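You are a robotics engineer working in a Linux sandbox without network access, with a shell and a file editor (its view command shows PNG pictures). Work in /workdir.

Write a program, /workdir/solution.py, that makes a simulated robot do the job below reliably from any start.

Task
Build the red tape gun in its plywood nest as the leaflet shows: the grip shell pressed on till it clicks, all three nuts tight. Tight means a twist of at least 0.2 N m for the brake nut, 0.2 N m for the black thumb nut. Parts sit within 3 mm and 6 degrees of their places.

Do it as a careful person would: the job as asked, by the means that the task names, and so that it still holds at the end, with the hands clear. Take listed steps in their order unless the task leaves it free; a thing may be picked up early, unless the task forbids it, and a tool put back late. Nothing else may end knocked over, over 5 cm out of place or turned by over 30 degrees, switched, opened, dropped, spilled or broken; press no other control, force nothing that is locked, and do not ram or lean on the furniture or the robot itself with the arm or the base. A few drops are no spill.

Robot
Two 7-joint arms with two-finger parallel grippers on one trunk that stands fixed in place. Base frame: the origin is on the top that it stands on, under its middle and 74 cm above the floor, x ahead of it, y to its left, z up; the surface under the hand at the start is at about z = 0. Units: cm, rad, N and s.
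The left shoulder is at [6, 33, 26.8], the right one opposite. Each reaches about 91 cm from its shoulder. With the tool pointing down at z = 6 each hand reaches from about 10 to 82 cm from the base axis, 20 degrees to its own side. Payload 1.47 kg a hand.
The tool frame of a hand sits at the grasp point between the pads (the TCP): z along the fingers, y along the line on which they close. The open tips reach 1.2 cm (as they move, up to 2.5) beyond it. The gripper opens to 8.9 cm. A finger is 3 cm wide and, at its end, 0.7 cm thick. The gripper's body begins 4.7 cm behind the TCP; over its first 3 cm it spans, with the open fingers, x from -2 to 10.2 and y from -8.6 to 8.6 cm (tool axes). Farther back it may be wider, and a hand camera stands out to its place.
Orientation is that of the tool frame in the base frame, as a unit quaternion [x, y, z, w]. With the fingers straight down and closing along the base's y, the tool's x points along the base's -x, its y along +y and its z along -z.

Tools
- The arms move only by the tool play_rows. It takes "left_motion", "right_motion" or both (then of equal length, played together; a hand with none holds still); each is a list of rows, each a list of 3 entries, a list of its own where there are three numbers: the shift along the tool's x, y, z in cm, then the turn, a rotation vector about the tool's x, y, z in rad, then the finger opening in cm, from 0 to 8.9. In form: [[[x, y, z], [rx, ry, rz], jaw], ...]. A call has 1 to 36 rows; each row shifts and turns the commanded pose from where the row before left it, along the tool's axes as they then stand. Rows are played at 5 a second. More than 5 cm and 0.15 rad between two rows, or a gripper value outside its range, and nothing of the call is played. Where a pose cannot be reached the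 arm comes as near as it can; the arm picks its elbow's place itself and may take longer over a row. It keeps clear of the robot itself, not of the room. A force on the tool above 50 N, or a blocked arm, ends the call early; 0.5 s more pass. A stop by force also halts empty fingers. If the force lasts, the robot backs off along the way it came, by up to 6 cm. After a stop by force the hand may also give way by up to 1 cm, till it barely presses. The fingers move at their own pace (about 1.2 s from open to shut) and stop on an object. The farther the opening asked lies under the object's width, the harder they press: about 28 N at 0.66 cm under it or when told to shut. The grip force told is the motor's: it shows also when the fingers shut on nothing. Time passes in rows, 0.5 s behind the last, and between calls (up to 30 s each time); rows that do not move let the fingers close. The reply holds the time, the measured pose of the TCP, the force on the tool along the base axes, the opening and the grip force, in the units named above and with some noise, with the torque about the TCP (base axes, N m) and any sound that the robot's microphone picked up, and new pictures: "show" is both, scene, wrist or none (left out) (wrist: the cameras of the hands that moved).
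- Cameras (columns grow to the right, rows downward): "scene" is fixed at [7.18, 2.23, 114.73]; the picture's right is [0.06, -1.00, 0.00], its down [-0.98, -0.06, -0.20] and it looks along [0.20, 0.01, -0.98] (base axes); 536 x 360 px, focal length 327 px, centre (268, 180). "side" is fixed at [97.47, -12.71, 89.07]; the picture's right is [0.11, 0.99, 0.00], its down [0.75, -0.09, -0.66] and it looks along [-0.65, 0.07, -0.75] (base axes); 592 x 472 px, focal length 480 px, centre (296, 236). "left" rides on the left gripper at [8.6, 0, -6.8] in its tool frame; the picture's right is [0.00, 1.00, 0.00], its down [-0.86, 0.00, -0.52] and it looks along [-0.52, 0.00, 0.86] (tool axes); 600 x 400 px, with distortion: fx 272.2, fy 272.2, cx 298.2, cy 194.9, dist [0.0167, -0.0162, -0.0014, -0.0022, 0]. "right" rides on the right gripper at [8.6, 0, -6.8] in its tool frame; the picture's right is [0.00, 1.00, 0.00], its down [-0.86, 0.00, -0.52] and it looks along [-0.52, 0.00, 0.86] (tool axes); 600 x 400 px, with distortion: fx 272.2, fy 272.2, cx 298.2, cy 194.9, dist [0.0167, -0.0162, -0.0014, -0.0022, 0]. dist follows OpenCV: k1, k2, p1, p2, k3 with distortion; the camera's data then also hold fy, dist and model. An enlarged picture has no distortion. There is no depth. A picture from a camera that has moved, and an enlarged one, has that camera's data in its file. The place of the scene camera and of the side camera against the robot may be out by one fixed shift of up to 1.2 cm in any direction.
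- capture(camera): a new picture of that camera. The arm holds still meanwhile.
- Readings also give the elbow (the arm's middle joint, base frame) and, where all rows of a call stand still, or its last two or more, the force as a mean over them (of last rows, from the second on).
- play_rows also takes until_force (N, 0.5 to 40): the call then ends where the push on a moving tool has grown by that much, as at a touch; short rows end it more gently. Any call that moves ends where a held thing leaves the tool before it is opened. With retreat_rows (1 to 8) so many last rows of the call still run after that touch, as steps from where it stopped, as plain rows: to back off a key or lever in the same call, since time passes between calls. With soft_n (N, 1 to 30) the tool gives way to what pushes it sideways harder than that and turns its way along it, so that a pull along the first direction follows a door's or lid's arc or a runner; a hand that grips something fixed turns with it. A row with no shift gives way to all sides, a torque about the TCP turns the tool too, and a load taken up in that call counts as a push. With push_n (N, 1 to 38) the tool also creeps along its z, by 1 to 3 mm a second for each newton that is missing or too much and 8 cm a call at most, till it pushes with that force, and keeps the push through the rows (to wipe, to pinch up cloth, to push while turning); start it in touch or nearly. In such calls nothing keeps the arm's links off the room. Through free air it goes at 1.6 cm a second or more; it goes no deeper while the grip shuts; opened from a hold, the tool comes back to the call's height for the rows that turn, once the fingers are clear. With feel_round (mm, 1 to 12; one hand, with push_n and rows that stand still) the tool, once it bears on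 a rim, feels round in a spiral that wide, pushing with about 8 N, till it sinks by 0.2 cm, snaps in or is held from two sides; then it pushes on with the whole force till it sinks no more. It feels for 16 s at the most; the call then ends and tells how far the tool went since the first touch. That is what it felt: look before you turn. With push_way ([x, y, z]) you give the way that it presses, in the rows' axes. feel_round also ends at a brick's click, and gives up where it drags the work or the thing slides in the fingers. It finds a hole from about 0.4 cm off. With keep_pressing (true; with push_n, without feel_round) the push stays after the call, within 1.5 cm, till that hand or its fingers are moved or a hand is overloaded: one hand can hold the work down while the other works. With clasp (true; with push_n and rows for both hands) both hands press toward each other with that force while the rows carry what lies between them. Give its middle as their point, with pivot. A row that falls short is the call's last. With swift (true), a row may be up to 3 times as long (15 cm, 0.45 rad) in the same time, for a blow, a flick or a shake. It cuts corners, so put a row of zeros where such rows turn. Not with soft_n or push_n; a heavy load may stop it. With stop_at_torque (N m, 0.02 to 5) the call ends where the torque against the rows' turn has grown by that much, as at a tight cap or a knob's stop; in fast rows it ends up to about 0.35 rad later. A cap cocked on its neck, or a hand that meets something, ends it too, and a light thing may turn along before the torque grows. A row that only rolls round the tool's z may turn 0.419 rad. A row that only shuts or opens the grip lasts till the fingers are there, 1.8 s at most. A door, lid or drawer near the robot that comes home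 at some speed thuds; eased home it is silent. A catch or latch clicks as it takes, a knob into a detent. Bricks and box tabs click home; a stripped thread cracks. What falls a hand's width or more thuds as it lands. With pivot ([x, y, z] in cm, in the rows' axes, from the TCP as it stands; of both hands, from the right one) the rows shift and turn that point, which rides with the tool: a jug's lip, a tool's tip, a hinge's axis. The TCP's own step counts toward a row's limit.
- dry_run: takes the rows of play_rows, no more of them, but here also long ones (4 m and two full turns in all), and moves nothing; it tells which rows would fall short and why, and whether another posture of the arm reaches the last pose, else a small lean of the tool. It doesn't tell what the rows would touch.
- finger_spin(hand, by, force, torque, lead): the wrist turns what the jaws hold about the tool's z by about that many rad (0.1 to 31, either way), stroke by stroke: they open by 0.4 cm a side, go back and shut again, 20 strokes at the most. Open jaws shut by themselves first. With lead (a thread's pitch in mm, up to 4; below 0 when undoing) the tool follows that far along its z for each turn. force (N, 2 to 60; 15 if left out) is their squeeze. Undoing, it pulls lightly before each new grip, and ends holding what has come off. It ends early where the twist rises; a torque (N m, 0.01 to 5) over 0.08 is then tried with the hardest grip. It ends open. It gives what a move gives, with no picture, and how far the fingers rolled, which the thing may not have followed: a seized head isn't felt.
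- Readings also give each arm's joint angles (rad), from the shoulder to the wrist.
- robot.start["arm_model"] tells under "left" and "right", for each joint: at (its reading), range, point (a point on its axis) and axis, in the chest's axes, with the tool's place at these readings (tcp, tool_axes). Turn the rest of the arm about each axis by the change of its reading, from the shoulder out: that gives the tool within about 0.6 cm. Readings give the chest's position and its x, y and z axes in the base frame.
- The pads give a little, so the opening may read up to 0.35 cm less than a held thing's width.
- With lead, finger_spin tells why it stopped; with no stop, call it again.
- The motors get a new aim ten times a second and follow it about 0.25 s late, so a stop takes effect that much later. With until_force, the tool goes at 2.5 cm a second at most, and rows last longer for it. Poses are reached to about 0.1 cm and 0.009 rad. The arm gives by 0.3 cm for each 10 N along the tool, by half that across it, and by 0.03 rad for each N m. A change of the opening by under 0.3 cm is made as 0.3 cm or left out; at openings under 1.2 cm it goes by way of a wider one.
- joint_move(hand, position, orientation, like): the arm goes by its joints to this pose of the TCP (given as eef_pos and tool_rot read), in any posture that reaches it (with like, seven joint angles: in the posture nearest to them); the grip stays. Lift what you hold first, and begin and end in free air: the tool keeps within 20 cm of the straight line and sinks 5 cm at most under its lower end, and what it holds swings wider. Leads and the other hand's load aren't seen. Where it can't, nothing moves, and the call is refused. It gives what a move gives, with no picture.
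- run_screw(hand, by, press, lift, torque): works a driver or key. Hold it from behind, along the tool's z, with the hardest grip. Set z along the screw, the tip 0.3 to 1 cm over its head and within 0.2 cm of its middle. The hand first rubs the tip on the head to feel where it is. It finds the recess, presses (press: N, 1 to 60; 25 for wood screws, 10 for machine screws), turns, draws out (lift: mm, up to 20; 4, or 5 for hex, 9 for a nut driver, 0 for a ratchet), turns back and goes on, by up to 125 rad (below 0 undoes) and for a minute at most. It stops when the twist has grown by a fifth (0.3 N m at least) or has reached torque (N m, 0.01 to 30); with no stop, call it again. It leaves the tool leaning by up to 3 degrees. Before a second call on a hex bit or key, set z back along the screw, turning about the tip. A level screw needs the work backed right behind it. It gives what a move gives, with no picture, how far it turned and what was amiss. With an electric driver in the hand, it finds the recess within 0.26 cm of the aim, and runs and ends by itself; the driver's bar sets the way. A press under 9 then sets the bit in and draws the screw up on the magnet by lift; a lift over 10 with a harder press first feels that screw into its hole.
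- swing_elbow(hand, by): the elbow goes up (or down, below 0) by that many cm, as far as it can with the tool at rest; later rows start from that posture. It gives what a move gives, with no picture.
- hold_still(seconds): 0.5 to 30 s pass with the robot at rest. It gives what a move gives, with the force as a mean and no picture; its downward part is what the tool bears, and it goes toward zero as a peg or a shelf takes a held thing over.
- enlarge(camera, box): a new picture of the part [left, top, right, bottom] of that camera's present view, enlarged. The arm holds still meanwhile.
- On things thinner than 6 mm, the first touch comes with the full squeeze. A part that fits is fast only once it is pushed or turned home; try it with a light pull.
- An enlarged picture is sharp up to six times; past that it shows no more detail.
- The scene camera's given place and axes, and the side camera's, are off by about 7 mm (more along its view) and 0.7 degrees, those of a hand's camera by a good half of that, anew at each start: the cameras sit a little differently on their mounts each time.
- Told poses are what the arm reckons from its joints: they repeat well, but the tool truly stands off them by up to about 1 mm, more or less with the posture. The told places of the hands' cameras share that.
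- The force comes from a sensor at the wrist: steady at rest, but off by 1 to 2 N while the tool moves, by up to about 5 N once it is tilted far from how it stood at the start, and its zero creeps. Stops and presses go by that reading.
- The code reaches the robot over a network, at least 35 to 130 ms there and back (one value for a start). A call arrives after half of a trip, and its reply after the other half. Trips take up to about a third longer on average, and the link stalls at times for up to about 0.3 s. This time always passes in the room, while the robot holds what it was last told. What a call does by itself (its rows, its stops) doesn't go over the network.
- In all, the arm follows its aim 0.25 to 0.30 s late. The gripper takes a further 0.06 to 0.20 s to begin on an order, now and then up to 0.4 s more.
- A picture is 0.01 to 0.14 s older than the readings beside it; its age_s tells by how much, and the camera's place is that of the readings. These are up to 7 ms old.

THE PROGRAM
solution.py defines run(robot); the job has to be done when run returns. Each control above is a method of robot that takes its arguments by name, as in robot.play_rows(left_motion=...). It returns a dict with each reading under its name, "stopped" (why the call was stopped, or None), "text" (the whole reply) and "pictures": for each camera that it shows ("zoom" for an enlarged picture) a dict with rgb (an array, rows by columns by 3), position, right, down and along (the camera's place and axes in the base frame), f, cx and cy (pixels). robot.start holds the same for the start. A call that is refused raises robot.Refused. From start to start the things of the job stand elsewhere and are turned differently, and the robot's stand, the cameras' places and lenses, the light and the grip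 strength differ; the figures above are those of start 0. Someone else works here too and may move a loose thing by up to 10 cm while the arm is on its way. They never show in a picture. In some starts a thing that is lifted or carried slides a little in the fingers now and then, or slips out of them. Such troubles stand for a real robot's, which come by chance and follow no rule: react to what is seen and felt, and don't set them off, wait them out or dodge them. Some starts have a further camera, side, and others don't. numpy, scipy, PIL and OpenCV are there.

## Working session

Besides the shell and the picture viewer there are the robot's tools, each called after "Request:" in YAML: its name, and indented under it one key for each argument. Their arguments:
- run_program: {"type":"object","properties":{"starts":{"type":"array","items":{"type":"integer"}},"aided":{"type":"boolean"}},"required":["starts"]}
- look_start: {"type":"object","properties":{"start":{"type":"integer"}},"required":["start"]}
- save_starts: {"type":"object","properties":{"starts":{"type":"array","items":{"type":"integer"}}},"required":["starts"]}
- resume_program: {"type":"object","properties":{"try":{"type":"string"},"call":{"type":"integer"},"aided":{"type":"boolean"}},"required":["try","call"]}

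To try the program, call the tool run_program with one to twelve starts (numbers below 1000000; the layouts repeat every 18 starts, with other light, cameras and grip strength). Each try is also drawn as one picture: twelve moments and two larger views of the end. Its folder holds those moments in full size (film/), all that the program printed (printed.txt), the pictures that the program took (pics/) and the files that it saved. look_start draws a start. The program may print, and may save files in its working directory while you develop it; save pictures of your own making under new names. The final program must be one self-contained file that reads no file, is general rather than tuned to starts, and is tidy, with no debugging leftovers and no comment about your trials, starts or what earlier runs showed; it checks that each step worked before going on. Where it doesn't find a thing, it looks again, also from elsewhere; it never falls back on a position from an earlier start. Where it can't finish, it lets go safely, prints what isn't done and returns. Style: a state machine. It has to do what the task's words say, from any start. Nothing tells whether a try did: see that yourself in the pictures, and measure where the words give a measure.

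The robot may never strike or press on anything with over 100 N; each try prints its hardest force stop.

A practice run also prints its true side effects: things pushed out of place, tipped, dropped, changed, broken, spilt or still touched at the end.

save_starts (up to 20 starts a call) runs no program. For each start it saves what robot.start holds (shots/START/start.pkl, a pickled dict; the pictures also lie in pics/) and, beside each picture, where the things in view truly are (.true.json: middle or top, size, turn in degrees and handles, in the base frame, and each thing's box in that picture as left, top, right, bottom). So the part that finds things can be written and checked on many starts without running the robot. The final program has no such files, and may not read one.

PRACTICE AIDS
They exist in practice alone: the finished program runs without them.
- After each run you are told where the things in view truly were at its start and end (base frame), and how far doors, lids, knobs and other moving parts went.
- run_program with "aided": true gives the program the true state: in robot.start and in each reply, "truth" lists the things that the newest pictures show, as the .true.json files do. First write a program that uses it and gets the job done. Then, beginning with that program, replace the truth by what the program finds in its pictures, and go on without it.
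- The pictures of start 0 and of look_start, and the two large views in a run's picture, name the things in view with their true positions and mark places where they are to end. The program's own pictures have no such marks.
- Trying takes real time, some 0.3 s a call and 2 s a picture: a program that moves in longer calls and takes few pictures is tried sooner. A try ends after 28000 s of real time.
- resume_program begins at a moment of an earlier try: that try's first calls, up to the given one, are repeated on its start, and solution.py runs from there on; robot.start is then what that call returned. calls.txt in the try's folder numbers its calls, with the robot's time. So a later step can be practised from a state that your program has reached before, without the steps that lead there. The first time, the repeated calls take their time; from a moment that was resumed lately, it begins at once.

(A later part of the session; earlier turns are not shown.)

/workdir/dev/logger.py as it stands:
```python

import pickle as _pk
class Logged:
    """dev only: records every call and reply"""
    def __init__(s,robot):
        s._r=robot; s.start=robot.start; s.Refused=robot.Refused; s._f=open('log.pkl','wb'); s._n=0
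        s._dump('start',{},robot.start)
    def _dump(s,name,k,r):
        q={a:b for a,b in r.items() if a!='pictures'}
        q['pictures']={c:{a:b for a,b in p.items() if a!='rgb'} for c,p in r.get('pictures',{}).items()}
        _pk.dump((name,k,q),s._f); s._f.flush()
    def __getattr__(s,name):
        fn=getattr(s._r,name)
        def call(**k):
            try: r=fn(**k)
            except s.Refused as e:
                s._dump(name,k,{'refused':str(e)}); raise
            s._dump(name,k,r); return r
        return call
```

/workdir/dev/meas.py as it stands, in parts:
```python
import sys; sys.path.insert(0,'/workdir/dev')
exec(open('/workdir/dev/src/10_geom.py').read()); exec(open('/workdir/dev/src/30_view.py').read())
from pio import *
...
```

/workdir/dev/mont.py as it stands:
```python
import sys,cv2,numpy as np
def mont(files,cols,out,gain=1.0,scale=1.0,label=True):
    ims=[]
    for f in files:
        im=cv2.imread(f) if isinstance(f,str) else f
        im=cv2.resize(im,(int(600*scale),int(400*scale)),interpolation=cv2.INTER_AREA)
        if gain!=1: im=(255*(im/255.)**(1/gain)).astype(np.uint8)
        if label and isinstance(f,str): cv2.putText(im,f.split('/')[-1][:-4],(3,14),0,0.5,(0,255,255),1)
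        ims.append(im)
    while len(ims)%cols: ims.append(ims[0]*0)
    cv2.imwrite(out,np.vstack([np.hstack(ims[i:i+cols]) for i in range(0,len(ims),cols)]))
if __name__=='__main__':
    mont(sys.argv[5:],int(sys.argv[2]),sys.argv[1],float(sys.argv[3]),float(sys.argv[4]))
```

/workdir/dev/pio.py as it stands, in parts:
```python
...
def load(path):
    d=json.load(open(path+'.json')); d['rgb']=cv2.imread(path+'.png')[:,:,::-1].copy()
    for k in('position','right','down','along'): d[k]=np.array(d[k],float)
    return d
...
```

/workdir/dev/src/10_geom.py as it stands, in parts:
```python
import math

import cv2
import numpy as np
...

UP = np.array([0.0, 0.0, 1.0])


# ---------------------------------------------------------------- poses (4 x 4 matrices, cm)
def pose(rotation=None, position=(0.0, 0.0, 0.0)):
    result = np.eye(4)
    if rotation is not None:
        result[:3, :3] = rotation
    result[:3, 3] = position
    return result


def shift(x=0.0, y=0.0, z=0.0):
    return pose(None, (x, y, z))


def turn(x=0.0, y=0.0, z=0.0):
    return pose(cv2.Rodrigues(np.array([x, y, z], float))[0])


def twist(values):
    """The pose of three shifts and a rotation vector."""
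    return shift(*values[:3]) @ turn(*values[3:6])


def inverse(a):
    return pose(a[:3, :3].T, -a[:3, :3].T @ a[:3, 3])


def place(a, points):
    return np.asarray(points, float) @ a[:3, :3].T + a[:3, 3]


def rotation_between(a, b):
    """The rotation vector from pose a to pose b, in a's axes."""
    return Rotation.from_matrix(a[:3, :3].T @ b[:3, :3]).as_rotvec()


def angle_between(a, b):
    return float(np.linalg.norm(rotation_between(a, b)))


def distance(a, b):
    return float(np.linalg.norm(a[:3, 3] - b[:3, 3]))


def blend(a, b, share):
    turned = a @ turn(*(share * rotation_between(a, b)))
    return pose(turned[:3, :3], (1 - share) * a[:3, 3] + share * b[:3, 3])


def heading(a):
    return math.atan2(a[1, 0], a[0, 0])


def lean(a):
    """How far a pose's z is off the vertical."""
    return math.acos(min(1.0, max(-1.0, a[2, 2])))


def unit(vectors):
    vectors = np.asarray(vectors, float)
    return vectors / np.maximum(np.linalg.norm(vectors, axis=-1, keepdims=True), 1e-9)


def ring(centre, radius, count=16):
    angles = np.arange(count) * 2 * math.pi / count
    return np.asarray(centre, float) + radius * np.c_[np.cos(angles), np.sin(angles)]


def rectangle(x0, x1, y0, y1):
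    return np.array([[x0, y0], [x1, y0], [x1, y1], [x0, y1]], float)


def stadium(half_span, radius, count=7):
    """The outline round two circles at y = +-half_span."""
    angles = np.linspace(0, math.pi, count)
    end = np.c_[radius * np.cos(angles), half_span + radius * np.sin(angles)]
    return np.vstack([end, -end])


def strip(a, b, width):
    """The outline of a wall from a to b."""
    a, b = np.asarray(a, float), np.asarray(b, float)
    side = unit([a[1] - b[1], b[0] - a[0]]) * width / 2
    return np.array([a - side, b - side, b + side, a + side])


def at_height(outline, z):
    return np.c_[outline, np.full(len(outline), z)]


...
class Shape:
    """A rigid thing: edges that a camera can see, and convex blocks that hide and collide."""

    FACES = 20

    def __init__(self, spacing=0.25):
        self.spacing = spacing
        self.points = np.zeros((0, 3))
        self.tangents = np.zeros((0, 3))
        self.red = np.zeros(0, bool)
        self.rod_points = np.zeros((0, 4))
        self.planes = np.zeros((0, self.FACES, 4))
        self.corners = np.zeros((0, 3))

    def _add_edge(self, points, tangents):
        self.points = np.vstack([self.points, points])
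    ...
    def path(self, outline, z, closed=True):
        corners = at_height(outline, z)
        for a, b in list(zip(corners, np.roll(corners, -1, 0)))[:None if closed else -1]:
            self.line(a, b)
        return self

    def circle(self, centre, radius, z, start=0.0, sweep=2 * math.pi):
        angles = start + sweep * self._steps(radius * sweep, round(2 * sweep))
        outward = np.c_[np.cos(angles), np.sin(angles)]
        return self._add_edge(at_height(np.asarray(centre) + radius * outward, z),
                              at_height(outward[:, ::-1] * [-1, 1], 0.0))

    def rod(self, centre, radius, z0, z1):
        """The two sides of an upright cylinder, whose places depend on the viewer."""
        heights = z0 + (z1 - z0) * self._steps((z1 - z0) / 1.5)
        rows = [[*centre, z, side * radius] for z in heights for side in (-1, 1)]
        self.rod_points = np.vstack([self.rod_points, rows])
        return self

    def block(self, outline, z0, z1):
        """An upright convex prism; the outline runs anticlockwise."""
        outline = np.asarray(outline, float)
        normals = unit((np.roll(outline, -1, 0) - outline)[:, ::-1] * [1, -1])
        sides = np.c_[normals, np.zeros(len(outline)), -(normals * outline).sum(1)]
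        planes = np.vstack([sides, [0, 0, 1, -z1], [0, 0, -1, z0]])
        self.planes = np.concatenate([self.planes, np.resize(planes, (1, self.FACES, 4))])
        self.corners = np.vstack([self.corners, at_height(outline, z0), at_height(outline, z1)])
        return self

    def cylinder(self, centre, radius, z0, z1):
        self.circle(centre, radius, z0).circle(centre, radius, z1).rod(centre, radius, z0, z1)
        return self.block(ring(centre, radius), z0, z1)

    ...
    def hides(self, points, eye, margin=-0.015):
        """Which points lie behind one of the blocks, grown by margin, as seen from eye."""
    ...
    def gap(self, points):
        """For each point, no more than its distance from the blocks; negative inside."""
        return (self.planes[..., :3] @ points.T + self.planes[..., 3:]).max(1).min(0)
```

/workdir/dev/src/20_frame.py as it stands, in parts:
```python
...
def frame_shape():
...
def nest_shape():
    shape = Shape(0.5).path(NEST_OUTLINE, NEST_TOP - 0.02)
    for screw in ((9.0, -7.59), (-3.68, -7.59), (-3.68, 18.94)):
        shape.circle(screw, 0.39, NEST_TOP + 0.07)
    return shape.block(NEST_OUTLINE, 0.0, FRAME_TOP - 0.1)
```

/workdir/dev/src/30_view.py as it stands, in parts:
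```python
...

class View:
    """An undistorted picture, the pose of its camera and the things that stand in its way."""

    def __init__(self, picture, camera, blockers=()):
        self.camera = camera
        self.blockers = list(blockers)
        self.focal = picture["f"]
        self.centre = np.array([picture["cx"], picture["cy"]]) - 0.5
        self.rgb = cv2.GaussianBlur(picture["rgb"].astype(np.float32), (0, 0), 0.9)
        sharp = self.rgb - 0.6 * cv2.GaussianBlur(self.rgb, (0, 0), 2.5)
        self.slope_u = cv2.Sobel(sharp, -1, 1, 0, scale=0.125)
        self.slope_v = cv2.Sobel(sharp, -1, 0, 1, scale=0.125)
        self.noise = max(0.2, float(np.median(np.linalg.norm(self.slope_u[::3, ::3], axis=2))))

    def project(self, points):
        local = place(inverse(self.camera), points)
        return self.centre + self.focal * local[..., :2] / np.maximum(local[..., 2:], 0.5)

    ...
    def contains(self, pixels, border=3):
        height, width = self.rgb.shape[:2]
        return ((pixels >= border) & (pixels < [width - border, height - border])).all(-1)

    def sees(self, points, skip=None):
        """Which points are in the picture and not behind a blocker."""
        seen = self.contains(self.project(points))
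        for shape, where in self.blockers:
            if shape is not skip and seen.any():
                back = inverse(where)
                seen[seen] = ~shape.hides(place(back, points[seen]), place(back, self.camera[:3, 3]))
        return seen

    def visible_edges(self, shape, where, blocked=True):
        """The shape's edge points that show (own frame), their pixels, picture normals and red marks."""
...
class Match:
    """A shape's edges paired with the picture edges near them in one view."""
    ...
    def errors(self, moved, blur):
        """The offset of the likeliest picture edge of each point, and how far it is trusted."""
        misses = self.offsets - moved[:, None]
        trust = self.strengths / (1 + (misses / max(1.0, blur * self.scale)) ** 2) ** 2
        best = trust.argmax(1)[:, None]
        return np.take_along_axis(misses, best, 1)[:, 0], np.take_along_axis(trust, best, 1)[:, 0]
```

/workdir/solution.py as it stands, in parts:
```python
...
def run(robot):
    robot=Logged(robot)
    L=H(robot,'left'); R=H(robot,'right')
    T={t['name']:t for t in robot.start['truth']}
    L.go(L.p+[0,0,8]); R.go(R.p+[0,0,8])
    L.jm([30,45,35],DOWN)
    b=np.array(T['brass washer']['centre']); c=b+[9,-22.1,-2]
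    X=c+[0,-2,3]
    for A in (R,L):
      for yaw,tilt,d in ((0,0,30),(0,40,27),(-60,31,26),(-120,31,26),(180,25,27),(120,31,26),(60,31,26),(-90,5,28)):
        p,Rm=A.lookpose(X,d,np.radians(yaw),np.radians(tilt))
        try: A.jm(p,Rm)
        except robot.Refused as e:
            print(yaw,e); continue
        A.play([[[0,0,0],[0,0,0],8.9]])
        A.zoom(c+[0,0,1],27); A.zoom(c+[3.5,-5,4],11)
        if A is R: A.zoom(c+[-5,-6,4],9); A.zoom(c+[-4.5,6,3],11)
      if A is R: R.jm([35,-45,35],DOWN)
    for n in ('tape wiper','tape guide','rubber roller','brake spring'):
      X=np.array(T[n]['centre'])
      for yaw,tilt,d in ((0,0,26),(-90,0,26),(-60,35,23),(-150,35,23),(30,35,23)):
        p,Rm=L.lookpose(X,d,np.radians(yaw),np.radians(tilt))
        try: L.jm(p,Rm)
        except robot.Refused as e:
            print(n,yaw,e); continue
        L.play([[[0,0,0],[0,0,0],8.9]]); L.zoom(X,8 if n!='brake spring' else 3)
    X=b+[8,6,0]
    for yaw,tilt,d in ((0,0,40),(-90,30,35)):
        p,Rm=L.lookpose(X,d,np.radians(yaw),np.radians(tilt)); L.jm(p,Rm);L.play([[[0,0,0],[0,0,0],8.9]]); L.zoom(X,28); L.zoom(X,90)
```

```bash
cd /workdir
cat > dev/src/25_parts.py <<'E'


# ---------------------------------------------------------------- the parts
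# A part's origin is the middle of its (first) hole on its underside; z is up when it is fitted.

@dataclass
class Grip:
    """Where the pads pinch a part: the point between them, their line, and how far the tips go past."""
    centre: np.ndarray
    across: np.ndarray
    width: float
    depth: float
    play: float = 1.2


@dataclass(eq=False)
class Kind:
    """A kind of thing. It looks the same after a turn by period about its z (0: after any turn)."""
    name: str
    shape: Shape
    period: float = FULL_TURN
    grips: tuple = ()
    two_way: bool = False

    def __post_init__(self):
        low, high = self.shape.corners.min(0), self.shape.corners.max(0)
        self.middle = (low + high) / 2
        self.radius = float(np.linalg.norm(self.shape.corners - self.middle, axis=1).max())


def grips_round(height, width, depth, offset=0.0, play=1.2):
    """Grips from every side of a round part, offset from its axis where they take its wall."""
    return tuple(Grip(np.r_[offset * way, height], np.r_[way, 0.0], width, depth, play)
                 for way in ring((0, 0), 1.0, 24))


def grips_across(centre, way, width, depth, play=1.2):
    return tuple(Grip(np.array(centre, float), side * unit([*way, 0.0]), width, depth, play) for side in (1, -1))


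def tube_kind(name, radius, hole, height, grips):
    shape = Shape(min(0.2, radius / 4)).cylinder((0, 0), radius, 0.0, height)
    shape.circle((0, 0), hole, height).circle((0, 0), hole, 0.0)
    return Kind(name, shape, 0.0, grips, two_way=True)


def nut_kind(name, hole):
    angles = np.arange(72) * FULL_TURN / 72
    lobes = (1.25 + 0.07 * np.cos(12 * angles))[:, None] * ring((0, 0), 1.0, 72)
    shape = Shape(0.12).path(lobes, 1.43).path(lobes, 0.07).block(ring((0, 0), 1.18), 0.0, 1.5)
    shape.circle((0, 0), 0.75, 1.5).circle((0, 0), hole, 1.5)
    return Kind(name, shape, FULL_TURN / 12, grips_round(0.85, 2.58, 0.6))


def blade_kind(name, span, bend, tip):
    """Two tubes, span apart and joined by a web, with a bent tail on the second."""
    height, shape = 5.0, Shape(0.15)
    for centre in ((0, 0), (span, 0)):
        shape.cylinder(centre, 0.55, 0.0, height).circle(centre, 0.25, height).circle(centre, 0.25, 0.0)
    root = np.array([span, 0]) + 0.53 * unit(np.subtract(bend, (span, 0)))
    for wall in (strip((0.53, 0), (span - 0.53, 0), 0.25), strip(root, bend, 0.17), strip(bend, tip, 0.17)):
        shape.block(wall, 0.0, height)
        for z in (0.0, height):
            shape.path(wall[:2], z, closed=False).path(wall[2:], z, closed=False)
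    shape.rod(tip, 0.085, 0.0, height)
    length = math.hypot(*tip)
    end_to_end = (*(unit(tip) * (length - 0.5) / 2), height / 2)
    grips = grips_across((span / 2, 0, 3.9), (0, 1), 1.1, 0.9) + grips_across(end_to_end, tip, length + 0.6, 0.6)
    return Kind(name, shape, FULL_TURN, grips)


def shell_kind():
    shape = Shape(0.25).path(stadium(4.1, 1.56, 13), 1.75).path(stadium(4.1, 1.7, 13), 0.05)
    shape.block(stadium(4.1, 1.66), 0.0, 1.7)
    return Kind("grip shell", shape, math.pi, grips_across((0, 0, 1.0), (1, 0), 3.4, 0.6))


def plate_kind():
    outline = np.array([
        [-3.01, 6.06], [-3.37, 5.92], [-3.68, 5.64], [-3.85, 5.28], [-3.87, 4.76], [-3.45, 2.45], [-2.92, 1.43],
        [-2.52, 0.12], [-2.4, -1.31], [-2.52, -2.5], [-2.11, -4.8], [-1.95, -5.34], [-1.55, -5.74], [-1.2, -5.87],
        [-0.79, -5.88], [2.39, -5.28], [2.69, -5.17], [3.01, -4.94], [3.26, -4.59], [3.32, -3.97], [2.56, 2.55],
        [2.38, 3.12], [1.91, 3.59], [-2.47, 6.04], [-2.68, 6.08]])
    shape = Shape(0.2).path(outline, 0.3)
    for hole, radius in ((POSTS[0], 0.36), (POSTS[1], 0.36), (ROLLER_PIN, 0.39)):
        shape.circle(np.subtract(hole, ROLLER_PIN), radius, 0.3)
    shape.block(outline[[0, 3, 5, 6, 20, 22]], 0.0, 0.28).block(outline[[6, 8, 11, 14, 17, 19, 20]], 0.0, 0.28)
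    return Kind("side plate", shape, FULL_TURN, grips_across((0.2, -0.3, 0.15), (0.993, 0.116), 5.4, 0.5))


def hub_kind():
    shape = Shape(0.25).circle((0, 0), 4.3, 0.15).block(ring((0, 0), 4.3), 0.0, 0.13)
    shape.cylinder((0, 0), 3.66, 0.15, 2.95).circle((0, 0), 3.52, 2.95)
    shape.circle((0, 0), 1.1, 4.0).circle((0, 0), 0.45, 4.0).rod((0, 0), 1.1, 3.0, 4.0)
    shape.block(ring((0, 0), 1.1), 2.95, 4.0)
    return Kind("tape hub", shape, 0.0, grips_round(3.55, 2.2, 0.4) + grips_round(2.2, 7.32, 0.6))


def roll_kind():
    height, outer, inner = 4.8, ring((0, 0), 4.6), ring((0, 0), 3.87)
    shape = Shape(0.3).rod((0, 0), 4.6, 0.0, height)
    for radius in (4.6, 4.01, 3.8):
        shape.circle((0, 0), radius, height).circle((0, 0), radius, 0.0)
    for index in range(len(outer)):
        shape.block([inner[index - 1], outer[index - 1], outer[index], inner[index]], 0.0, height)
    return Kind("tape roll", shape, 0.0, grips_round(4.0, 1.11, 0.7, offset=4.05), two_way=True)


SHELL = shell_kind()
WIPER = blade_kind("tape wiper", 1.709, (3.73, -0.24), (6.17, 0.04))
GUIDE = blade_kind("tape guide", 2.341, (3.39, -0.76), (3.91, -1.73))
ROLLER = tube_kind("rubber roller", 1.4, 0.35, 5.0, grips_round(3.9, 2.8, 0.9, play=1.0))
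SLEEVE = tube_kind("spacer sleeve", 0.65, 0.35, 5.2, grips_round(4.1, 1.3, 0.9))
PLATE = plate_kind()
THUMB_NUT = nut_kind("black thumb nut", 0.33)
PAD = tube_kind("brake pad", 1.8, 0.45, 0.4, grips_round(0.2, 3.6, 0.4))
HUB = hub_kind()
ROLL = roll_kind()
SPRING = tube_kind("brake spring", 0.68, 0.52, 1.2, grips_round(0.7, 1.36, 0.5))
WASHER = tube_kind("brass washer", 1.1, 0.45, 0.4, grips_round(0.2, 2.2, 0.4))
BRAKE_NUT = nut_kind("brake nut", 0.43)
E
python - <<'E'
import re
p='/workdir/dev/src/10_geom.py'; s=open(p).read()
s=s.replace("import math\n\nimport cv2","import functools\nimport itertools\nimport math\nfrom dataclasses import dataclass\n\nimport cv2")
s=s.replace("UP = np.array([0.0, 0.0, 1.0])\n","UP = np.array([0.0, 0.0, 1.0])\nFULL_TURN = 2 * math.pi\n")
s=s.replace("np.arange(count) * 2 * math.pi / count","np.arange(count) * FULL_TURN / count").replace("sweep=2 * math.pi","sweep=FULL_TURN")
s=s.replace('''def lean(a):''','''def wrap(angle):
    return (angle + math.pi) % FULL_TURN - math.pi


def lean(a):''')
open(p,'w').write(s)
E
cat > dev/src/35_fit.py <<'E'


def adjust(views, shape, locate, spread, blurs):
    """Fit parameters (zero at first, with the prior deviations spread) to a shape's edges in the views.

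    locate(values, index) sets the camera of view index, if that is unknown too, and gives the shape's pose.
    The blurs (cm) tell from round to round how far off an edge may be. The second result is the share of
    the shape's edges that the pictures bear out.
    """
    spread = np.asarray(spread, float)
    values, nudges = np.zeros(len(spread)), 1e-5 * np.eye(len(spread))
    trusts = []
    for blur in blurs:
        matches = [Match(view, shape, locate(values, index), 3 * blur) for index, view in enumerate(views)]
        seen = [(index, match) for index, match in enumerate(matches) if len(match.points)]
        slopes = {index: np.array([match.moved(locate(values + nudge, index)) for nudge in nudges]).T / 1e-5
                  for index, match in seen}
        step = np.zeros(len(spread))
        for _ in range(4):
            normal, pull, trusts = np.diag(spread ** -2), -values / spread ** 2, []
            for index, match in seen:
                moved = slopes[index] @ step
                miss, trust = match.errors(moved, blur)
                weight = trust / max(1.5, blur * match.scale) ** 2
                normal += slopes[index].T @ (weight[:, None] * slopes[index])
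                pull += slopes[index].T @ (weight * (miss + moved))
                trusts.extend(trust)
            step = np.linalg.solve(normal, pull)
        values += step
    return values, float(np.mean(trusts)) if trusts else 0.0


def fit(kind, where, views, spread, blurs=(0.2, 0.1, 0.05, 0.03), axes=None):
    """A thing's pose fitted to the views, and its score. It may shift along and turn about the given axes."""
    pivot = pose(None if axes is None else axes[:3, :3], place(where, kind.middle))
    within = inverse(pivot) @ where
    values, score = adjust(views, kind.shape, lambda values, _: pivot @ twist(values) @ within, spread, blurs)
    return pivot @ twist(values) @ within, score
E
cat > dev/src/40_arm.py <<'E'


# ---------------------------------------------------------------- the arms

OPEN = 8.9
CAMERA_MOUNT = pose(np.array([[0, -0.8559, -0.5172], [1, 0, 0], [0, -0.5172, 0.8559]]), (8.66, 0.0, -6.77))
ROWS_PER_CALL = 36


class Trouble(Exception):
    """Something did not go as planned; the text says what."""


def fingertip(opening):
    """How far the tips reach beyond the TCP."""
    return float(np.interp(opening, (0.0, 2.6, 3.6, 5.0, 7.0, OPEN), (2.5, 2.52, 2.46, 2.31, 1.89, 1.23)))


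@functools.lru_cache(maxsize=None)
def hand_shape(opening, with_camera=True):
    """The gripper at this opening, in the tool's axes."""
    tip, half, shape = fingertip(opening), opening / 2, Shape()
    finger = ((1.5, 0.0, 0.7, 4.0, 0.0), (0.9, 0.7, 1.25, 4.0, 0.85), (1.5, 0.1, 1.5, 5.2, 3.8),
              (1.1, 0.5, 4.15, 10.0, 5.2))
    for side, (wide, inner, outer, back, front) in itertools.product((-1, 1), finger):
        outline = rectangle(-wide, wide, *sorted((side * (half + inner), side * (half + outer))))
        shape.block(outline, tip - back, tip - front)
    shape.block(rectangle(-2.4, 2.4, -5.0, 5.0), -8.0, -4.4)
    if with_camera:
        shape.block(rectangle(2.0, 11.5, -2.3, 2.3), -12.0, -5.6).block(rectangle(-5.6, 4.0, -5.0, 5.0), -17.0, -7.8)
    return shape


def pointing_down(position, toward):
    """The tool pose with the fingers straight down and the camera on the side of the heading toward."""
    return shift(*position) @ turn(z=toward) @ turn(x=math.pi)


class Arm:
    """One arm with its gripper and its camera."""

    def __init__(self, robot, hand):
        self.robot, self.hand = robot, hand
        self.side = 1 if hand == "left" else -1
        self.shoulder = np.array([6.0, 33.0 * self.side])
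        self.lens = robot.start["pictures"][hand]
        self.mount = CAMERA_MOUNT
        self.jaw = OPEN
        self.read(robot.start)

    def read(self, reply):
        rotation = Rotation.from_quat(reply[f"{self.hand}_tool_rot"]).as_matrix()
        self.tool = pose(rotation, reply[f"{self.hand}_eef_pos"])
        self.width = reply[f"{self.hand}_gripper_width"]
        self.force = np.array(reply[f"{self.hand}_force"])
        self.wrist_joint = reply[f"{self.hand}_joint angles"][6]
        return reply

    def polar(self, tool):
        """A pose as radius and bearing from the shoulder, height, and the angle of the last joint."""
        x, y = tool[:2, 3] - self.shoulder
        bearing = math.atan2(y, x)
        wind = wrap(self.side * (heading(tool) - bearing) + WIND_OFFSET)
        return np.array([math.hypot(x, y), bearing, tool[2, 3], wind])

    def arc(self, target, height, inside=None):
        """Waypoints up to height, round the shoulder (by way of the radius inside) and down to target."""
        start, end = self.polar(self.tool), self.polar(target)
        start[3] = self.wrist_joint + wrap(start[3] - self.wrist_joint)
        start[2], end[2] = max(start[2], height), max(end[2], height)
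        tilts = [turn(z=-heading(tool)) @ pose(tool[:3, :3]) for tool in (self.tool, target)]
        count = math.ceil(max(1.0, abs(end[1] - start[1]) / 0.3, abs(end[3] - start[3]) / 0.8, 5 * bool(inside)))
        waypoints = []
        for share in np.linspace(0, 1, count + 1):
            radius, bearing, z, wind = start + share * (end - start)
            if inside and 0 < share < 1:
                radius = inside
            position = self.shoulder + radius * np.array([math.cos(bearing), math.sin(bearing)])
            yaw = bearing + self.side * (wind - WIND_OFFSET)
            waypoints.append(shift(*position, z) @ turn(z=yaw) @ blend(*tilts, share))
        return waypoints + [target]

    def rows(self, poses):
        return [[place(inverse(a), b[:3, 3]).tolist(), rotation_between(a, b).tolist(), self.jaw]
                for a, b in zip([self.tool] + poses, poses)]

    def reaches(self, waypoints):
        try:
            reply = self.robot.dry_run(**{f"{self.hand}_motion": self.rows(waypoints)})
        except self.robot.Refused:
            return False
        return not any("fall short" in key for key in reply)

    def play(self, rows, **options):
        return self.read(self.robot.play_rows(**{f"{self.hand}_motion": rows}, show="none", **options))

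    def follow(self, waypoints, step=4.0, **options):
        """Move through the waypoints by at most step a row; gives why the move ended early, if it did."""
        poses = in_steps([self.tool] + waypoints, step, 0.14)
        rows = self.rows(poses + poses[-1:])
        for first in range(0, len(rows), ROWS_PER_CALL):
            stopped = self.play(rows[first:first + ROWS_PER_CALL], **options)["stopped"]
            if stopped:
                return stopped
        return None

    def set_jaw(self, opening):
        self.jaw = float(np.clip(opening, 0.0, OPEN))
        self.play(self.rows([self.tool] * 2))

    def picture(self, points):
        """An enlarged picture that takes in the points."""
        local = place(inverse(self.tool @ self.mount), points)
        pixels = [self.lens["cx"], self.lens["cy"]] + self.lens["f"] * local[:, :2] / np.maximum(local[:, 2:], 1.0)
        size = np.array(self.lens["rgb"].shape[1::-1], float)
        low, high = np.clip(pixels.min(0), 0, size), np.clip(pixels.max(0), 0, size)
        half = size / 2 * np.clip(((high - low) / size).max(), 1 / 6, 0.999)
        middle = np.clip((low + high) / 2, half, size - half)
        box = np.r_[middle - half, middle + half]
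        return self.robot.enlarge(camera=self.hand, box=box.tolist())["pictures"]["zoom"]
E
python - <<'E'
p='/workdir/dev/src/40_arm.py'; s=open(p).read()
s=s.replace("ROWS_PER_CALL = 36\n","ROWS_PER_CALL = 36\nWIND_OFFSET = 0.25\n")
open(p,'w').write(s)
p='/workdir/dev/src/10_geom.py'; s=open(p).read()
s=s.replace('''def heading(a):''','''def in_steps(waypoints, step, swing):
    """The poses after the first waypoint, at most step and swing apart."""
    poses = []
    for a, b in zip(waypoints, waypoints[1:]):
        count = math.ceil(max(distance(a, b) / step, angle_between(a, b) / swing, 1e-6))
        poses += [blend(a, b, (index + 1) / count) for index in range(count)]
    return poses


def heading(a):''')
open(p,'w').write(s)
E
cat > dev/build.py <<'E'
import sys,glob,os
src=''.join(open(f).read() for f in sorted(glob.glob('/workdir/dev/src/*.py')))
if len(sys.argv)>1:
    src+=open('/workdir/dev/logger.py').read()+'\n'+open(f'/workdir/dev/mains/{sys.argv[1]}.py').read()
compile(src,'solution.py','exec')
open('/workdir/solution.py','w').write(src); print(len(src.splitlines()),'lines')
E
cat > dev/lib.py <<'E'
import sys,glob; sys.path.insert(0,'/workdir/dev')
for _f in sorted(glob.glob('/workdir/dev/src/*.py')): exec(compile(open(_f).read(),_f,'exec'))
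from pio import *
from mont import mont
def toolpose(r,h): return pose(Rotation.from_quat(r[h+'_tool_rot']).as_matrix(),r[h+'_eef_pos'])
def canvas(view,up=1):
    im=np.clip(255*(view.rgb/255)**0.75,0,255).astype(np.uint8)[:,:,::-1].copy()
    return cv2.resize(im,None,fx=up,fy=up) if up!=1 else im
def draw(view,shape,where,up=1,im=None,col=(0,255,0)):
    if im is None: im=canvas(view,up)
    _,px,_,_=view.visible_edges(shape,where)
    for u,v in (px+0.5)*up-0.5: cv2.circle(im,(int(round(u*16)),int(round(v*16))),12,col,-1,cv2.LINE_AA,4)
    return im
E
mkdir -p dev/mains; python -c "exec(open('dev/lib.py').read()); print([(k.name,len(k.shape.points),k.middle.round(2),round(k.radius,2)) for k in (SHELL,WIPER,GUIDE,ROLLER,SLEEVE,PLATE,THUMB_NUT,PAD,HUB,ROLL,SPRING,WASHER)]); print(np.linalg.det(CAMERA_MOUNT))"; grep -rh "fall short" runs/*/printed.txt | head -5; python - <<'E'
import json,glob
for s in (1,9):
  for f in glob.glob(f'/workdir/shots/{s}/**/*.true.json',recursive=True):
    d=json.load(open(f))
    for t in (d if isinstance(d,list) else d.get('things',d)):
        if t['name'].split()[-1] not in 'pad hub roll spring washer guide wiper roller sleeve plate nut shell'.split(): print(s,f[-22:],t)
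E
```

```text
[('grip shell', 228, array([0.  , 0.  , 0.85]), 5.82), ('tape wiper', 264, array([2.81, 0.  , 2.5 ]), 4.19), ('tape guide', 228, array([ 1.72, -0.61,  2.5 ]), 3.54), ('rubber roller', 114, array([0. , 0. , 2.5]), 2.87), ('spacer sleeve', 78, array([0. , 0. , 2.6]), 2.68), ('side plate', 200, array([-0.27,  0.09,  0.14]), 6.57), ('black thumb nut', 200, array([0.  , 0.  , 0.75]), 1.4), ('brake pad', 142, array([0. , 0. , 0.2]), 1.81), ('tape hub', 421, array([0., 0., 2.]), 4.74), ('tape roll', 520, array([0. , 0. , 2.4]), 5.19), ('brake spring', 88, array([0. , 0. , 0.6]), 0.91), ('brass washer', 98, array([0. , 0. , 0.2]), 1.12)]
1.00006065
{'stopped': None, 'text': "right hand would fall short: row 1, 2 (row 1: the arm would meet the robot's body; short by 27.6 cm and 0.0 rad; no clear posture reaches the last pose from here)", 'right hand would fall short': "row 1, 2 (row 1: the arm would meet the robot's body; short by 27.6 cm and 0.0 rad; no clear posture reaches the last pose from here)", 'truth': [{'name': 'brake pad', 'centre': [27.5, 23.0, 2.0], 'size': [3.6, 3.6, 0.4], 'yaw': -90.0, 'tilt': 0, 'foot_top_z': [1.8, 2.2]}, {'name': 'tape hub', 'centre': [18.5, -22.3, 2.0], 'size': [8.6, 8.6, 4.0], 'yaw': 118.0, 'tilt': 0, 'foot_top_z': [0.0, 4.0]}, {'name': 'blue tape roll', 'centre': [25.2, -52.4, 2.4], 'size': [9.3, 9.3, 4.8], 'yaw': -86.0, 'tilt': 0, 'foot_top_z': [0.0, 4.8]}, {'name': 'brake spring', 'centre': [12.7, -10.4, 0.6], 'size': [1.4, 1.4, 1.2], 'yaw': 148.0, 'tilt': 0, 'foot_top_z': [0.0, 1.2]}, {'name': 'brass washer', 'centre': [27.5, 11.2, 2.0], 'size': [2.2, 2.2, 0.4], 'yaw': -90.0, 'tilt': 0, 'foot_top_z': [1.8, 2.2]}, {'name': 'tape guide', 'centre': [22.2, -7.6, 2.5], 'size': [3.6, 3.7, 5.0], 'yaw': 26.0, 'tilt': 0, 'foot_top_z':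 [0.0, 5.0]}, {'name': 'tape wiper', 'centre': [63.6, 25.7, 2.5], 'size': [6.4, 2.8, 5.0], 'yaw': 176.0, 'tilt': 0, 'foot_top_z': [0.0, 5.0]}, {'name': 'rubber roller', 'centre': [47.8, -19.3, 2.5], 'size': [2.8, 2.8, 5.0], 'yaw': -171.0, 'tilt': 0, 'foot_top_z': [0.0, 5.0]}, {'name': 'spacer sleeve', 'centre': [39.5, 29.0, 2.6], 'size': [1.3, 1.3, 5.2], 'yaw': 145.0, 'tilt': 0, 'foot_top_z': [0.0, 5.2]}, {'name': 'spacer sleeve', 'centre': [22.2, -1.5, 2.6], 'size': [1.3, 1.3, 5.2], 'yaw': -153.0, 'tilt': 0, 'foot_top_z': [0.0, 5.2]}, {'name': 'side plate', 'centre': [42.0, -35.4, 1.4], 'size': [12.0, 7.2, 0.3], 'yaw': -105.0, 'tilt': 0, 'foot_top_z': [1.2, 1.5]}, {'name': 'brake nut', 'centre': [51.0, -50.6, 0.8], 'size': [2.6, 2.6, 1.5], 'yaw': -79.0, 'tilt': 0, 'foot_top_z': [0.0, 1.5]}, {'name': 'black thumb nut', 'centre': [37.2, -55.4, 0.8], 'size': [2.6, 2.6, 1.5], 'yaw': -158.0, 'tilt': 0, 'foot_top_z': [0.0, 1.5]}, {'name': 'black thumb nut', 'centre': [15.7, -45.7, 0.8], 'size': [2.6, 2.6, 1.5], 'yaw': -65.0, 'tilt': 0, 'foot_top_z': [0.0, 1.5]}, {'name': 'grip shell', 'centre': [27.6, -35.7, 0.9], 'size': [11.6, 3.4, 1.8], 'yaw': -155.0, 'tilt': 0, 'foot_top_z': [0.0, 1.8]}, {'name': 'tape gun frame', 'centre': [36.5, -10.9, 5.0], 'size': [23.0, 15.1, 8.1], 'yaw': -90.0, 'tilt': 0, 'foot_top_z': [0.9, 9.0]}], 'pictures': {}}
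1 ics/000_side.true.json {'name': 'tape gun leaflet', 'centre': [62.3, -11.8, 13.3], 'size': [42.0, 19.3, 26.5], 'yaw': -90.0, 'tilt': 0, 'foot_top_z': [0.0, 26.5], 'box': [226, 359, 524, 472]}
1 cs/000_scene.true.json {'name': 'tape gun leaflet', 'centre': [62.3, -11.8, 13.3], 'size': [42.0, 19.3, 26.5], 'yaw': -90.0, 'tilt': 0, 'foot_top_z': [0.0, 26.5], 'box': [188, 0, 362, 101]}
1 cs/000_right.true.json {'name': 'tape gun leaflet', 'centre': [62.3, -11.8, 13.3], 'size': [42.0, 19.3, 26.5], 'yaw': -90.0, 'tilt': 0, 'foot_top_z': [0.0, 26.5], 'box': [141, 182, 559, 412]}
1 ics/000_left.true.json {'name': 'tape gun leaflet', 'centre': [62.3, -11.8, 13.3], 'size': [42.0, 19.3, 26.5], 'yaw': -90.0, 'tilt': 0, 'foot_top_z': [0.0, 26.5], 'box': [-30, 204, 269, 412]}
9 ics/000_side.true.json {'name': 'tape gun leaflet', 'centre': [55.0, -0.5, 13.3], 'size': [42.0, 19.3, 26.5], 'yaw': -92.0, 'tilt': 0, 'foot_top_z': [0.0, 26.5], 'box': [193, 326, 456, 433]}
9 cs/000_scene.true.json {'name': 'tape gun leaflet', 'centre': [55.0, -0.5, 13.3], 'size': [42.0, 19.3, 26.5], 'yaw': -92.0, 'tilt': 0, 'foot_top_z': [0.0, 26.5], 'box': [131, 0, 336, 109]}
9 cs/000_right.true.json {'name': 'tape gun leaflet', 'centre': [55.0, -0.5, 13.3], 'size': [42.0, 19.3, 26.5], 'yaw': -92.0, 'tilt': 0, 'foot_top_z': [0.0, 26.5], 'box': [108, 55, 618, 310]}
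9 ics/000_left.true.json {'name': 'tape gun leaflet', 'centre': [55.0, -0.5, 13.3], 'size': [42.0, 19.3, 26.5], 'yaw': -92.0, 'tilt': 0, 'foot_top_z': [0.0, 26.5], 'box': [-30, 162, 237, 412]}
```

```bash
cd /workdir && python - <<'E'
p='/workdir/dev/src/40_arm.py'; s=open(p).read()
s=s.replace('CAMERA_MOUNT = pose(np.array([[0, -0.8559, -0.5172], [1, 0, 0], [0, -0.5172, 0.8559]]), (8.66, 0.0, -6.77))','CAMERA_MOUNT = shift(8.66, 0.0, -6.77) @ turn(y=-0.5436) @ turn(z=math.pi / 2)')
s=s.replace('''        self.jaw = OPEN
        self.read(robot.start)
''','''        self.calibrated = False
        self.jaw = OPEN
        self.load, self.hold = None, None
        self.read(robot.start)
''')
s=s.replace('''        self.wrist_joint = reply[f"{self.hand}_joint angles"][6]
''','''        self.wrist_joint = reply[f"{self.hand}_joint angles"][6]
        if self.load:
            self.load.where = self.tool @ self.hold
''')
open(p,'w').write(s)

p='/workdir/dev/src/10_geom.py'; s=open(p).read()
s=s.replace('''    FACES = 20

''','')
s=s.replace("np.zeros((0, self.FACES, 4))","np.zeros((0, 1, 4))")
s=s.replace('''        self.corners = np.zeros((0, 3))
''','''        self.corners = np.zeros((0, 3))
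        self.skin = np.zeros((0, 3))
''')
s=s.replace('''        self.planes = np.concatenate([self.planes, np.resize(planes, (1, self.FACES, 4))])
        self.corners = np.vstack([self.corners, at_height(outline, z0), at_height(outline, z1)])
        return self
''','''        faces = max(len(planes), self.planes.shape[1])
        self.planes = np.array([np.resize(block, (faces, 4)) for block in (*self.planes, planes)])
        bottom, top = at_height(outline, z0), at_height(outline, z1)
        self.corners = np.vstack([self.corners, bottom, top])
        for a, b in (*zip(top, bottom), *zip(top, np.roll(top, 1, 0))):
            count = math.ceil(np.linalg.norm(b - a) / max(0.8, 2 * self.spacing))
            self.skin = np.vstack([self.skin, np.linspace(a, b, count, endpoint=False)])
        return self
''')
open(p,'w').write(s)

p='/workdir/dev/src/30_view.py'; s=open(p).read()
s=s.replace('''    """An undistorted picture, the pose of its camera and the things that stand in its way."""

    def __init__(self, picture, camera, blockers=()):
        self.camera = camera
        self.blockers = list(blockers)
''','''    """An undistorted picture, the pose of its camera, and the hand and things that may stand in its way."""

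    def __init__(self, picture, camera, hand, things):
        self.camera, self.hand, self.things = camera, hand, things
''')
s=s.replace('''        """Which points are in the picture and not behind a blocker."""
        seen = self.contains(self.project(points))
        for shape, where in self.blockers:
            if shape is not skip and seen.any():
                back = inverse(where)
                seen[seen] = ~shape.hides(place(back, points[seen]), place(back, self.camera[:3, 3]))
        return seen
''','''        """Which points are in the picture and not behind anything other than the shape skip."""
        seen = self.contains(self.project(points))
        blockers = [thing for thing in (self.hand, *self.things) if thing.kind.shape is not skip]
        seen[seen] = in_sight(points[seen], self.camera[:3, 3], blockers)
        return seen
''')
s=s.replace('''class View:''','''def in_sight(points, eye, things):
    """Which points are not behind one of the things, as seen from eye."""
    seen = np.ones(len(points), bool)
    rays = unit(points - eye)
    for thing in things:
        near = seen & (np.linalg.norm(np.cross(rays, thing.centre - eye), axis=1) < thing.kind.radius)
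        if near.any():
            back = inverse(thing.where)
            seen[near] = ~thing.kind.shape.hides(place(back, points[near]), place(back, eye))
    return seen


class View:''')
open(p,'w').write(s)

p='/workdir/dev/src/25_parts.py'; s=open(p).read()
s=s.replace('''def grips_round(''','''@dataclass(eq=False)
class Thing:
    kind: Kind
    where: np.ndarray

    @property
    def centre(self):
        return place(self.where, self.kind.middle)

    @property
    def corners(self):
        return place(self.where, self.kind.shape.corners)


def grips_round(''')
s+='''FRAME = Kind("frame", frame_shape())
NEST = Kind("nest", nest_shape())
'''
open(p,'w').write(s)
p='/workdir/dev/src/40_arm.py'; s=open(p).read()
s=s.replace('''def hand_shape(opening, with_camera=True):''','''def gripper(opening, with_camera=True):''').replace('''-17.0, -7.8)
    return shape
''','''-17.0, -7.8)
    return Kind("gripper", shape)
''')
open(p,'w').write(s)
E
cat > dev/src/50_bench.py <<'E'


# ---------------------------------------------------------------- the bench: known things, and moves among them

CRUISE_HEIGHT, HIGH_HEIGHT = 18.0, 36.0
FOREARM_RADIUS = 5.5


def robot_stand():
    """The camera pole and the feet of the arms."""
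    pole = Kind("pole", Shape(1.0).block(ring((0, 0), 5.3), 0.0, 6.0).block(ring((0, 0), 2.3, 8), 6.0, 60.0))
    foot = Kind("arm foot", Shape(1.0).block(ring((0, 0), 6.4), 0.0, 30.0))
    return [Thing(pole, pose()), Thing(foot, shift(6.0, 33.0)), Thing(foot, shift(6.0, -33.0))]


class Bench:
    def __init__(self, robot):
        self.arms = [Arm(robot, hand) for hand in ("left", "right")]
        self.things = robot_stand()
        self.working = None

    def clearance(self, mover, skip=()):
        """No more than the least gap between a thing and the others."""
        least, back = math.inf, inverse(mover.where)
        for thing in self.things:
            apart = np.linalg.norm(thing.centre - mover.centre) - thing.kind.radius - mover.kind.radius
            if thing not in skip and apart < 2.0:
                relative, own, other = back @ thing.where, mover.kind.shape, thing.kind.shape
                least = min(least, own.gap(place(relative, other.skin)).min(),
                            other.gap(place(inverse(relative), own.corners)).min())
        return least

    def room(self, arm, tool, opening, skip=()):
        """The least gap between the things and the hand or the forearm, with the tool at this pose."""
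        inward = unit(np.r_[arm.shoulder - tool[:2, 3], 0.0])
        wrist = place(tool, (0.0, 0.0, -24.0))
        joints = np.array([place(tool, (0.0, 0.0, -19.0))] + [wrist + span * inward for span in (0, 7, 14)])
        forearm = min((thing.kind.shape.gap(place(inverse(thing.where), joints)).min()
                       for thing in self.things[len(robot_stand_cache):]), default=math.inf)
        hand = Thing(gripper(round(opening, 1)), tool)
        return min(forearm - FOREARM_RADIUS, self.clearance(hand, (arm.load, *skip)))

    def is_free(self, arm, waypoints):
        for tool in in_steps(waypoints, 3.0, 0.3):
            if self.room(arm, tool, arm.jaw) < 1.0:
                return False
            if arm.load and self.clearance(Thing(arm.load.kind, tool @ arm.hold), (arm.load,)) < 0.8:
                return False
        return True

    def route(self, arm, target, then=()):
        """Waypoints to target that keep clear of everything and from where the poses then are in reach."""
        for height, inside in ((CRUISE_HEIGHT, None), (CRUISE_HEIGHT, 30.0), (CRUISE_HEIGHT, 42.0),
                               (HIGH_HEIGHT, None)):
            waypoints = arm.arc(target, height, inside)
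            if self.is_free(arm, waypoints[:-1]) and arm.reaches(waypoints + list(then)):
                return waypoints
        return None

    def travel(self, arm, target):
        """Go to target if there is a way."""
        self.call_on(arm)
        waypoints = self.route(arm, target)
        if waypoints is None:
            return False
        stopped = arm.follow(waypoints, step=3.0 if arm.load else 4.5)
        if stopped:
            raise Trouble(f"the {arm.hand} arm was stopped on its way: {stopped}")
        return True

    def park(self, arm):
        """Take an arm high up and out to its own side."""
        for radius, bearing in ((32.0, 1.2), (40.0, 0.9), (32.0, 0.6)):
            bearing *= arm.side
            position = arm.shoulder + radius * np.array([math.cos(bearing), math.sin(bearing)])
            waypoints = self.route(arm, pointing_down((*position, HIGH_HEIGHT), bearing - 1.6 * arm.side))
            if waypoints and not arm.follow(waypoints, step=4.5):
                return
        raise Trouble(f"the {arm.hand} arm found no way to its rest")

    def call_on(self, arm):
        """Make room for an arm to work."""
        if self.working is not arm:
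            self.park(next(other for other in self.arms if other is not arm))
            self.working = arm

    def by_nearness(self, *points):
        """The arms, the one first that has the points in easier reach."""
        def effort(arm):
            radii = [np.linalg.norm(point[:2] - arm.shoulder) for point in points]
            return max(max(radius - 45.0, 2 * (30.0 - radius)) for radius in radii) - 6.0 * (arm is self.working)
        return sorted(self.arms, key=effort)

    def view(self, arm, points):
        """A view of the points from where the arm is."""
        hand = Thing(gripper(round(arm.width, 1), with_camera=False), arm.tool)
        return View(arm.picture(points), arm.tool @ arm.mount, hand, self.things)

    def look(self, arm, points, height, toward, subject=None):
        """A view of the points from about the heading toward, with the TCP height above them, or None."""
        middle, options = points.mean(0), []
        others = [thing for thing in self.things if thing is not subject and thing.kind.radius > 12.0]
        for slant, aside in itertools.product((0.38, 0.55, 0.7), np.arange(-6, 6) * FULL_TURN / 12):
            way = np.array([math.cos(toward + aside), math.sin(toward + aside), 0.0])
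            offset = (height - arm.mount[2, 3]) * math.tan(slant) - arm.mount[0, 3]
            tool = pointing_down(middle + height * UP + offset * way, toward + aside)
            radius, _, _, wind = arm.polar(tool)
            hidden = 1.0 - in_sight(np.vstack([points, middle]) + 2.5 * UP, place(tool, arm.mount[:3, 3]), others).mean()
            if 14.0 < radius < 76.0 and abs(wind) < 2.9:
                cost = abs(aside) + 2 * slant + 3 * hidden + max(0.0, 24.0 - radius, radius - 66.0) / 5
                options.append((cost, tool))
        options = (tool for _, tool in sorted(options, key=lambda option: option[0])
                   if self.room(arm, tool, arm.jaw) > 1.5)
        for tool in itertools.islice(options, 5):
            if self.travel(arm, tool):
                return self.view(arm, points)
        return None
E
python - <<'E'
p='/workdir/dev/src/50_bench.py'; s=open(p).read()
s=s.replace("for thing in self.things[len(robot_stand_cache):]), default","for thing in self.things if thing not in self.stand), default")
s=s.replace("        self.things = robot_stand()\n","        self.stand = robot_stand()\n        self.things = list(self.stand)\n")
open(p,'w').write(s)
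E
cat > dev/mains/survey.py <<'E'

import pickle, time
def patch(lo, hi, z=0.0):
    return at_height(rectangle(lo[0], hi[0], lo[1], hi[1]), z)

def dump(name, views):
    out=[dict(rgb=v.raw['rgb'],f=v.raw['f'],cx=v.raw['cx'],cy=v.raw['cy'],camera=v.camera,tool=v.hand.where,hand=v.who) for v in views if v]
    pickle.dump(out,open(name+'.pkl','wb'))

_init=View.__init__
def _new(self,picture,*a):
    _init(self,picture,*a); self.raw=picture
View.__init__=_new
_view=Bench.view
def _v(self,arm,points):
    v=_view(self,arm,points); v.who=arm.hand; return v
Bench.view=_v

def run(robot):
    robot=Logged(robot); b=Bench(robot)
    T={t['name']:t for t in robot.start['truth']}
    a=b.arms[0]
    for arm in b.arms: arm.follow([shift(-3,0,HIGH_HEIGHT-arm.tool[2,3])@arm.tool])
    v=b.look(a,patch((15,-32),(50,52)),42,math.pi); dump('lookout',[v])
    r=robot.capture(camera='left')
    for t in r['truth']: T[t['name']]=t
    f=T['tape gun frame']; yaw=math.radians(f['yaw']+90)
    where=shift(*f['centre'][:2])@turn(z=yaw)@shift(-5.0,-6.8)
    frame=Thing(FRAME,where); b.things.append(frame)
    for arm in b.arms:
        views=[]; t0=time.process_time()
        for toward,h in ((math.pi,24),(math.pi/2,17),(0,24),(-math.pi/2,17)):
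            v=b.look(arm,frame.corners,h,toward,frame)
            if v: views.append(v)
        dump('calib_'+arm.hand,views)
        if len(views)<2: print(arm.hand,'no calib'); continue
        def locate(x,i):
            views[i].camera=views[i].hand.where@CAMERA_MOUNT@twist(x[6:]); return frame.where@twist(x[:6])
        x,score=adjust(views,FRAME.shape,locate,[1,1,.03,.003,.003,.05,.5,.5,.5,.012,.012,.012],(.4,.3,.2,.12,.08,.05,.03,.03))
        frame.where=frame.where@twist(x[:6]); arm.mount=CAMERA_MOUNT@twist(x[6:])
        print(arm.hand,len(views),x.round(3),round(score,2),round(time.process_time()-t0,1))
    fc=frame.centre
    lf=Thing(Kind('lf',Shape(1.0).block(rectangle(-9.65,9.65,-21,21),0,26.5)),shift(fc[0]+25.5,fc[1]+6.5)@turn(z=yaw))
    pickle.dump(frame.where,open('frame.pkl','wb'))
    views=[]
    cells=[(dy,x,t) for dy in (-32,0,32) for x,t in ((8,0),(32,math.pi),(56,math.pi))]
    cells+=[(dy,x,t) for dy in (32,0,-32) for x,t in ((56,-math.copysign(2.0,-dy-1)),(32,0),(8,math.copysign(1.0,-dy-1)))]
    for dy,x,t in cells:
        pts=patch((x-13,fc[1]+dy-17),(x+13,fc[1]+dy+17))
        for arm in b.by_nearness(pts.mean(0)+[10,0,0]*np.array(x<20)):
            v=b.look(arm,pts,32,t)
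            if v: views.append(v); break
        else: print('no view',dy,x)
    dump('survey',views)
    print('t',robot.hold_still(seconds=0.5)['t'],'cpu',time.process_time())
E
python dev/build.py survey
```

```text
860 lines
```

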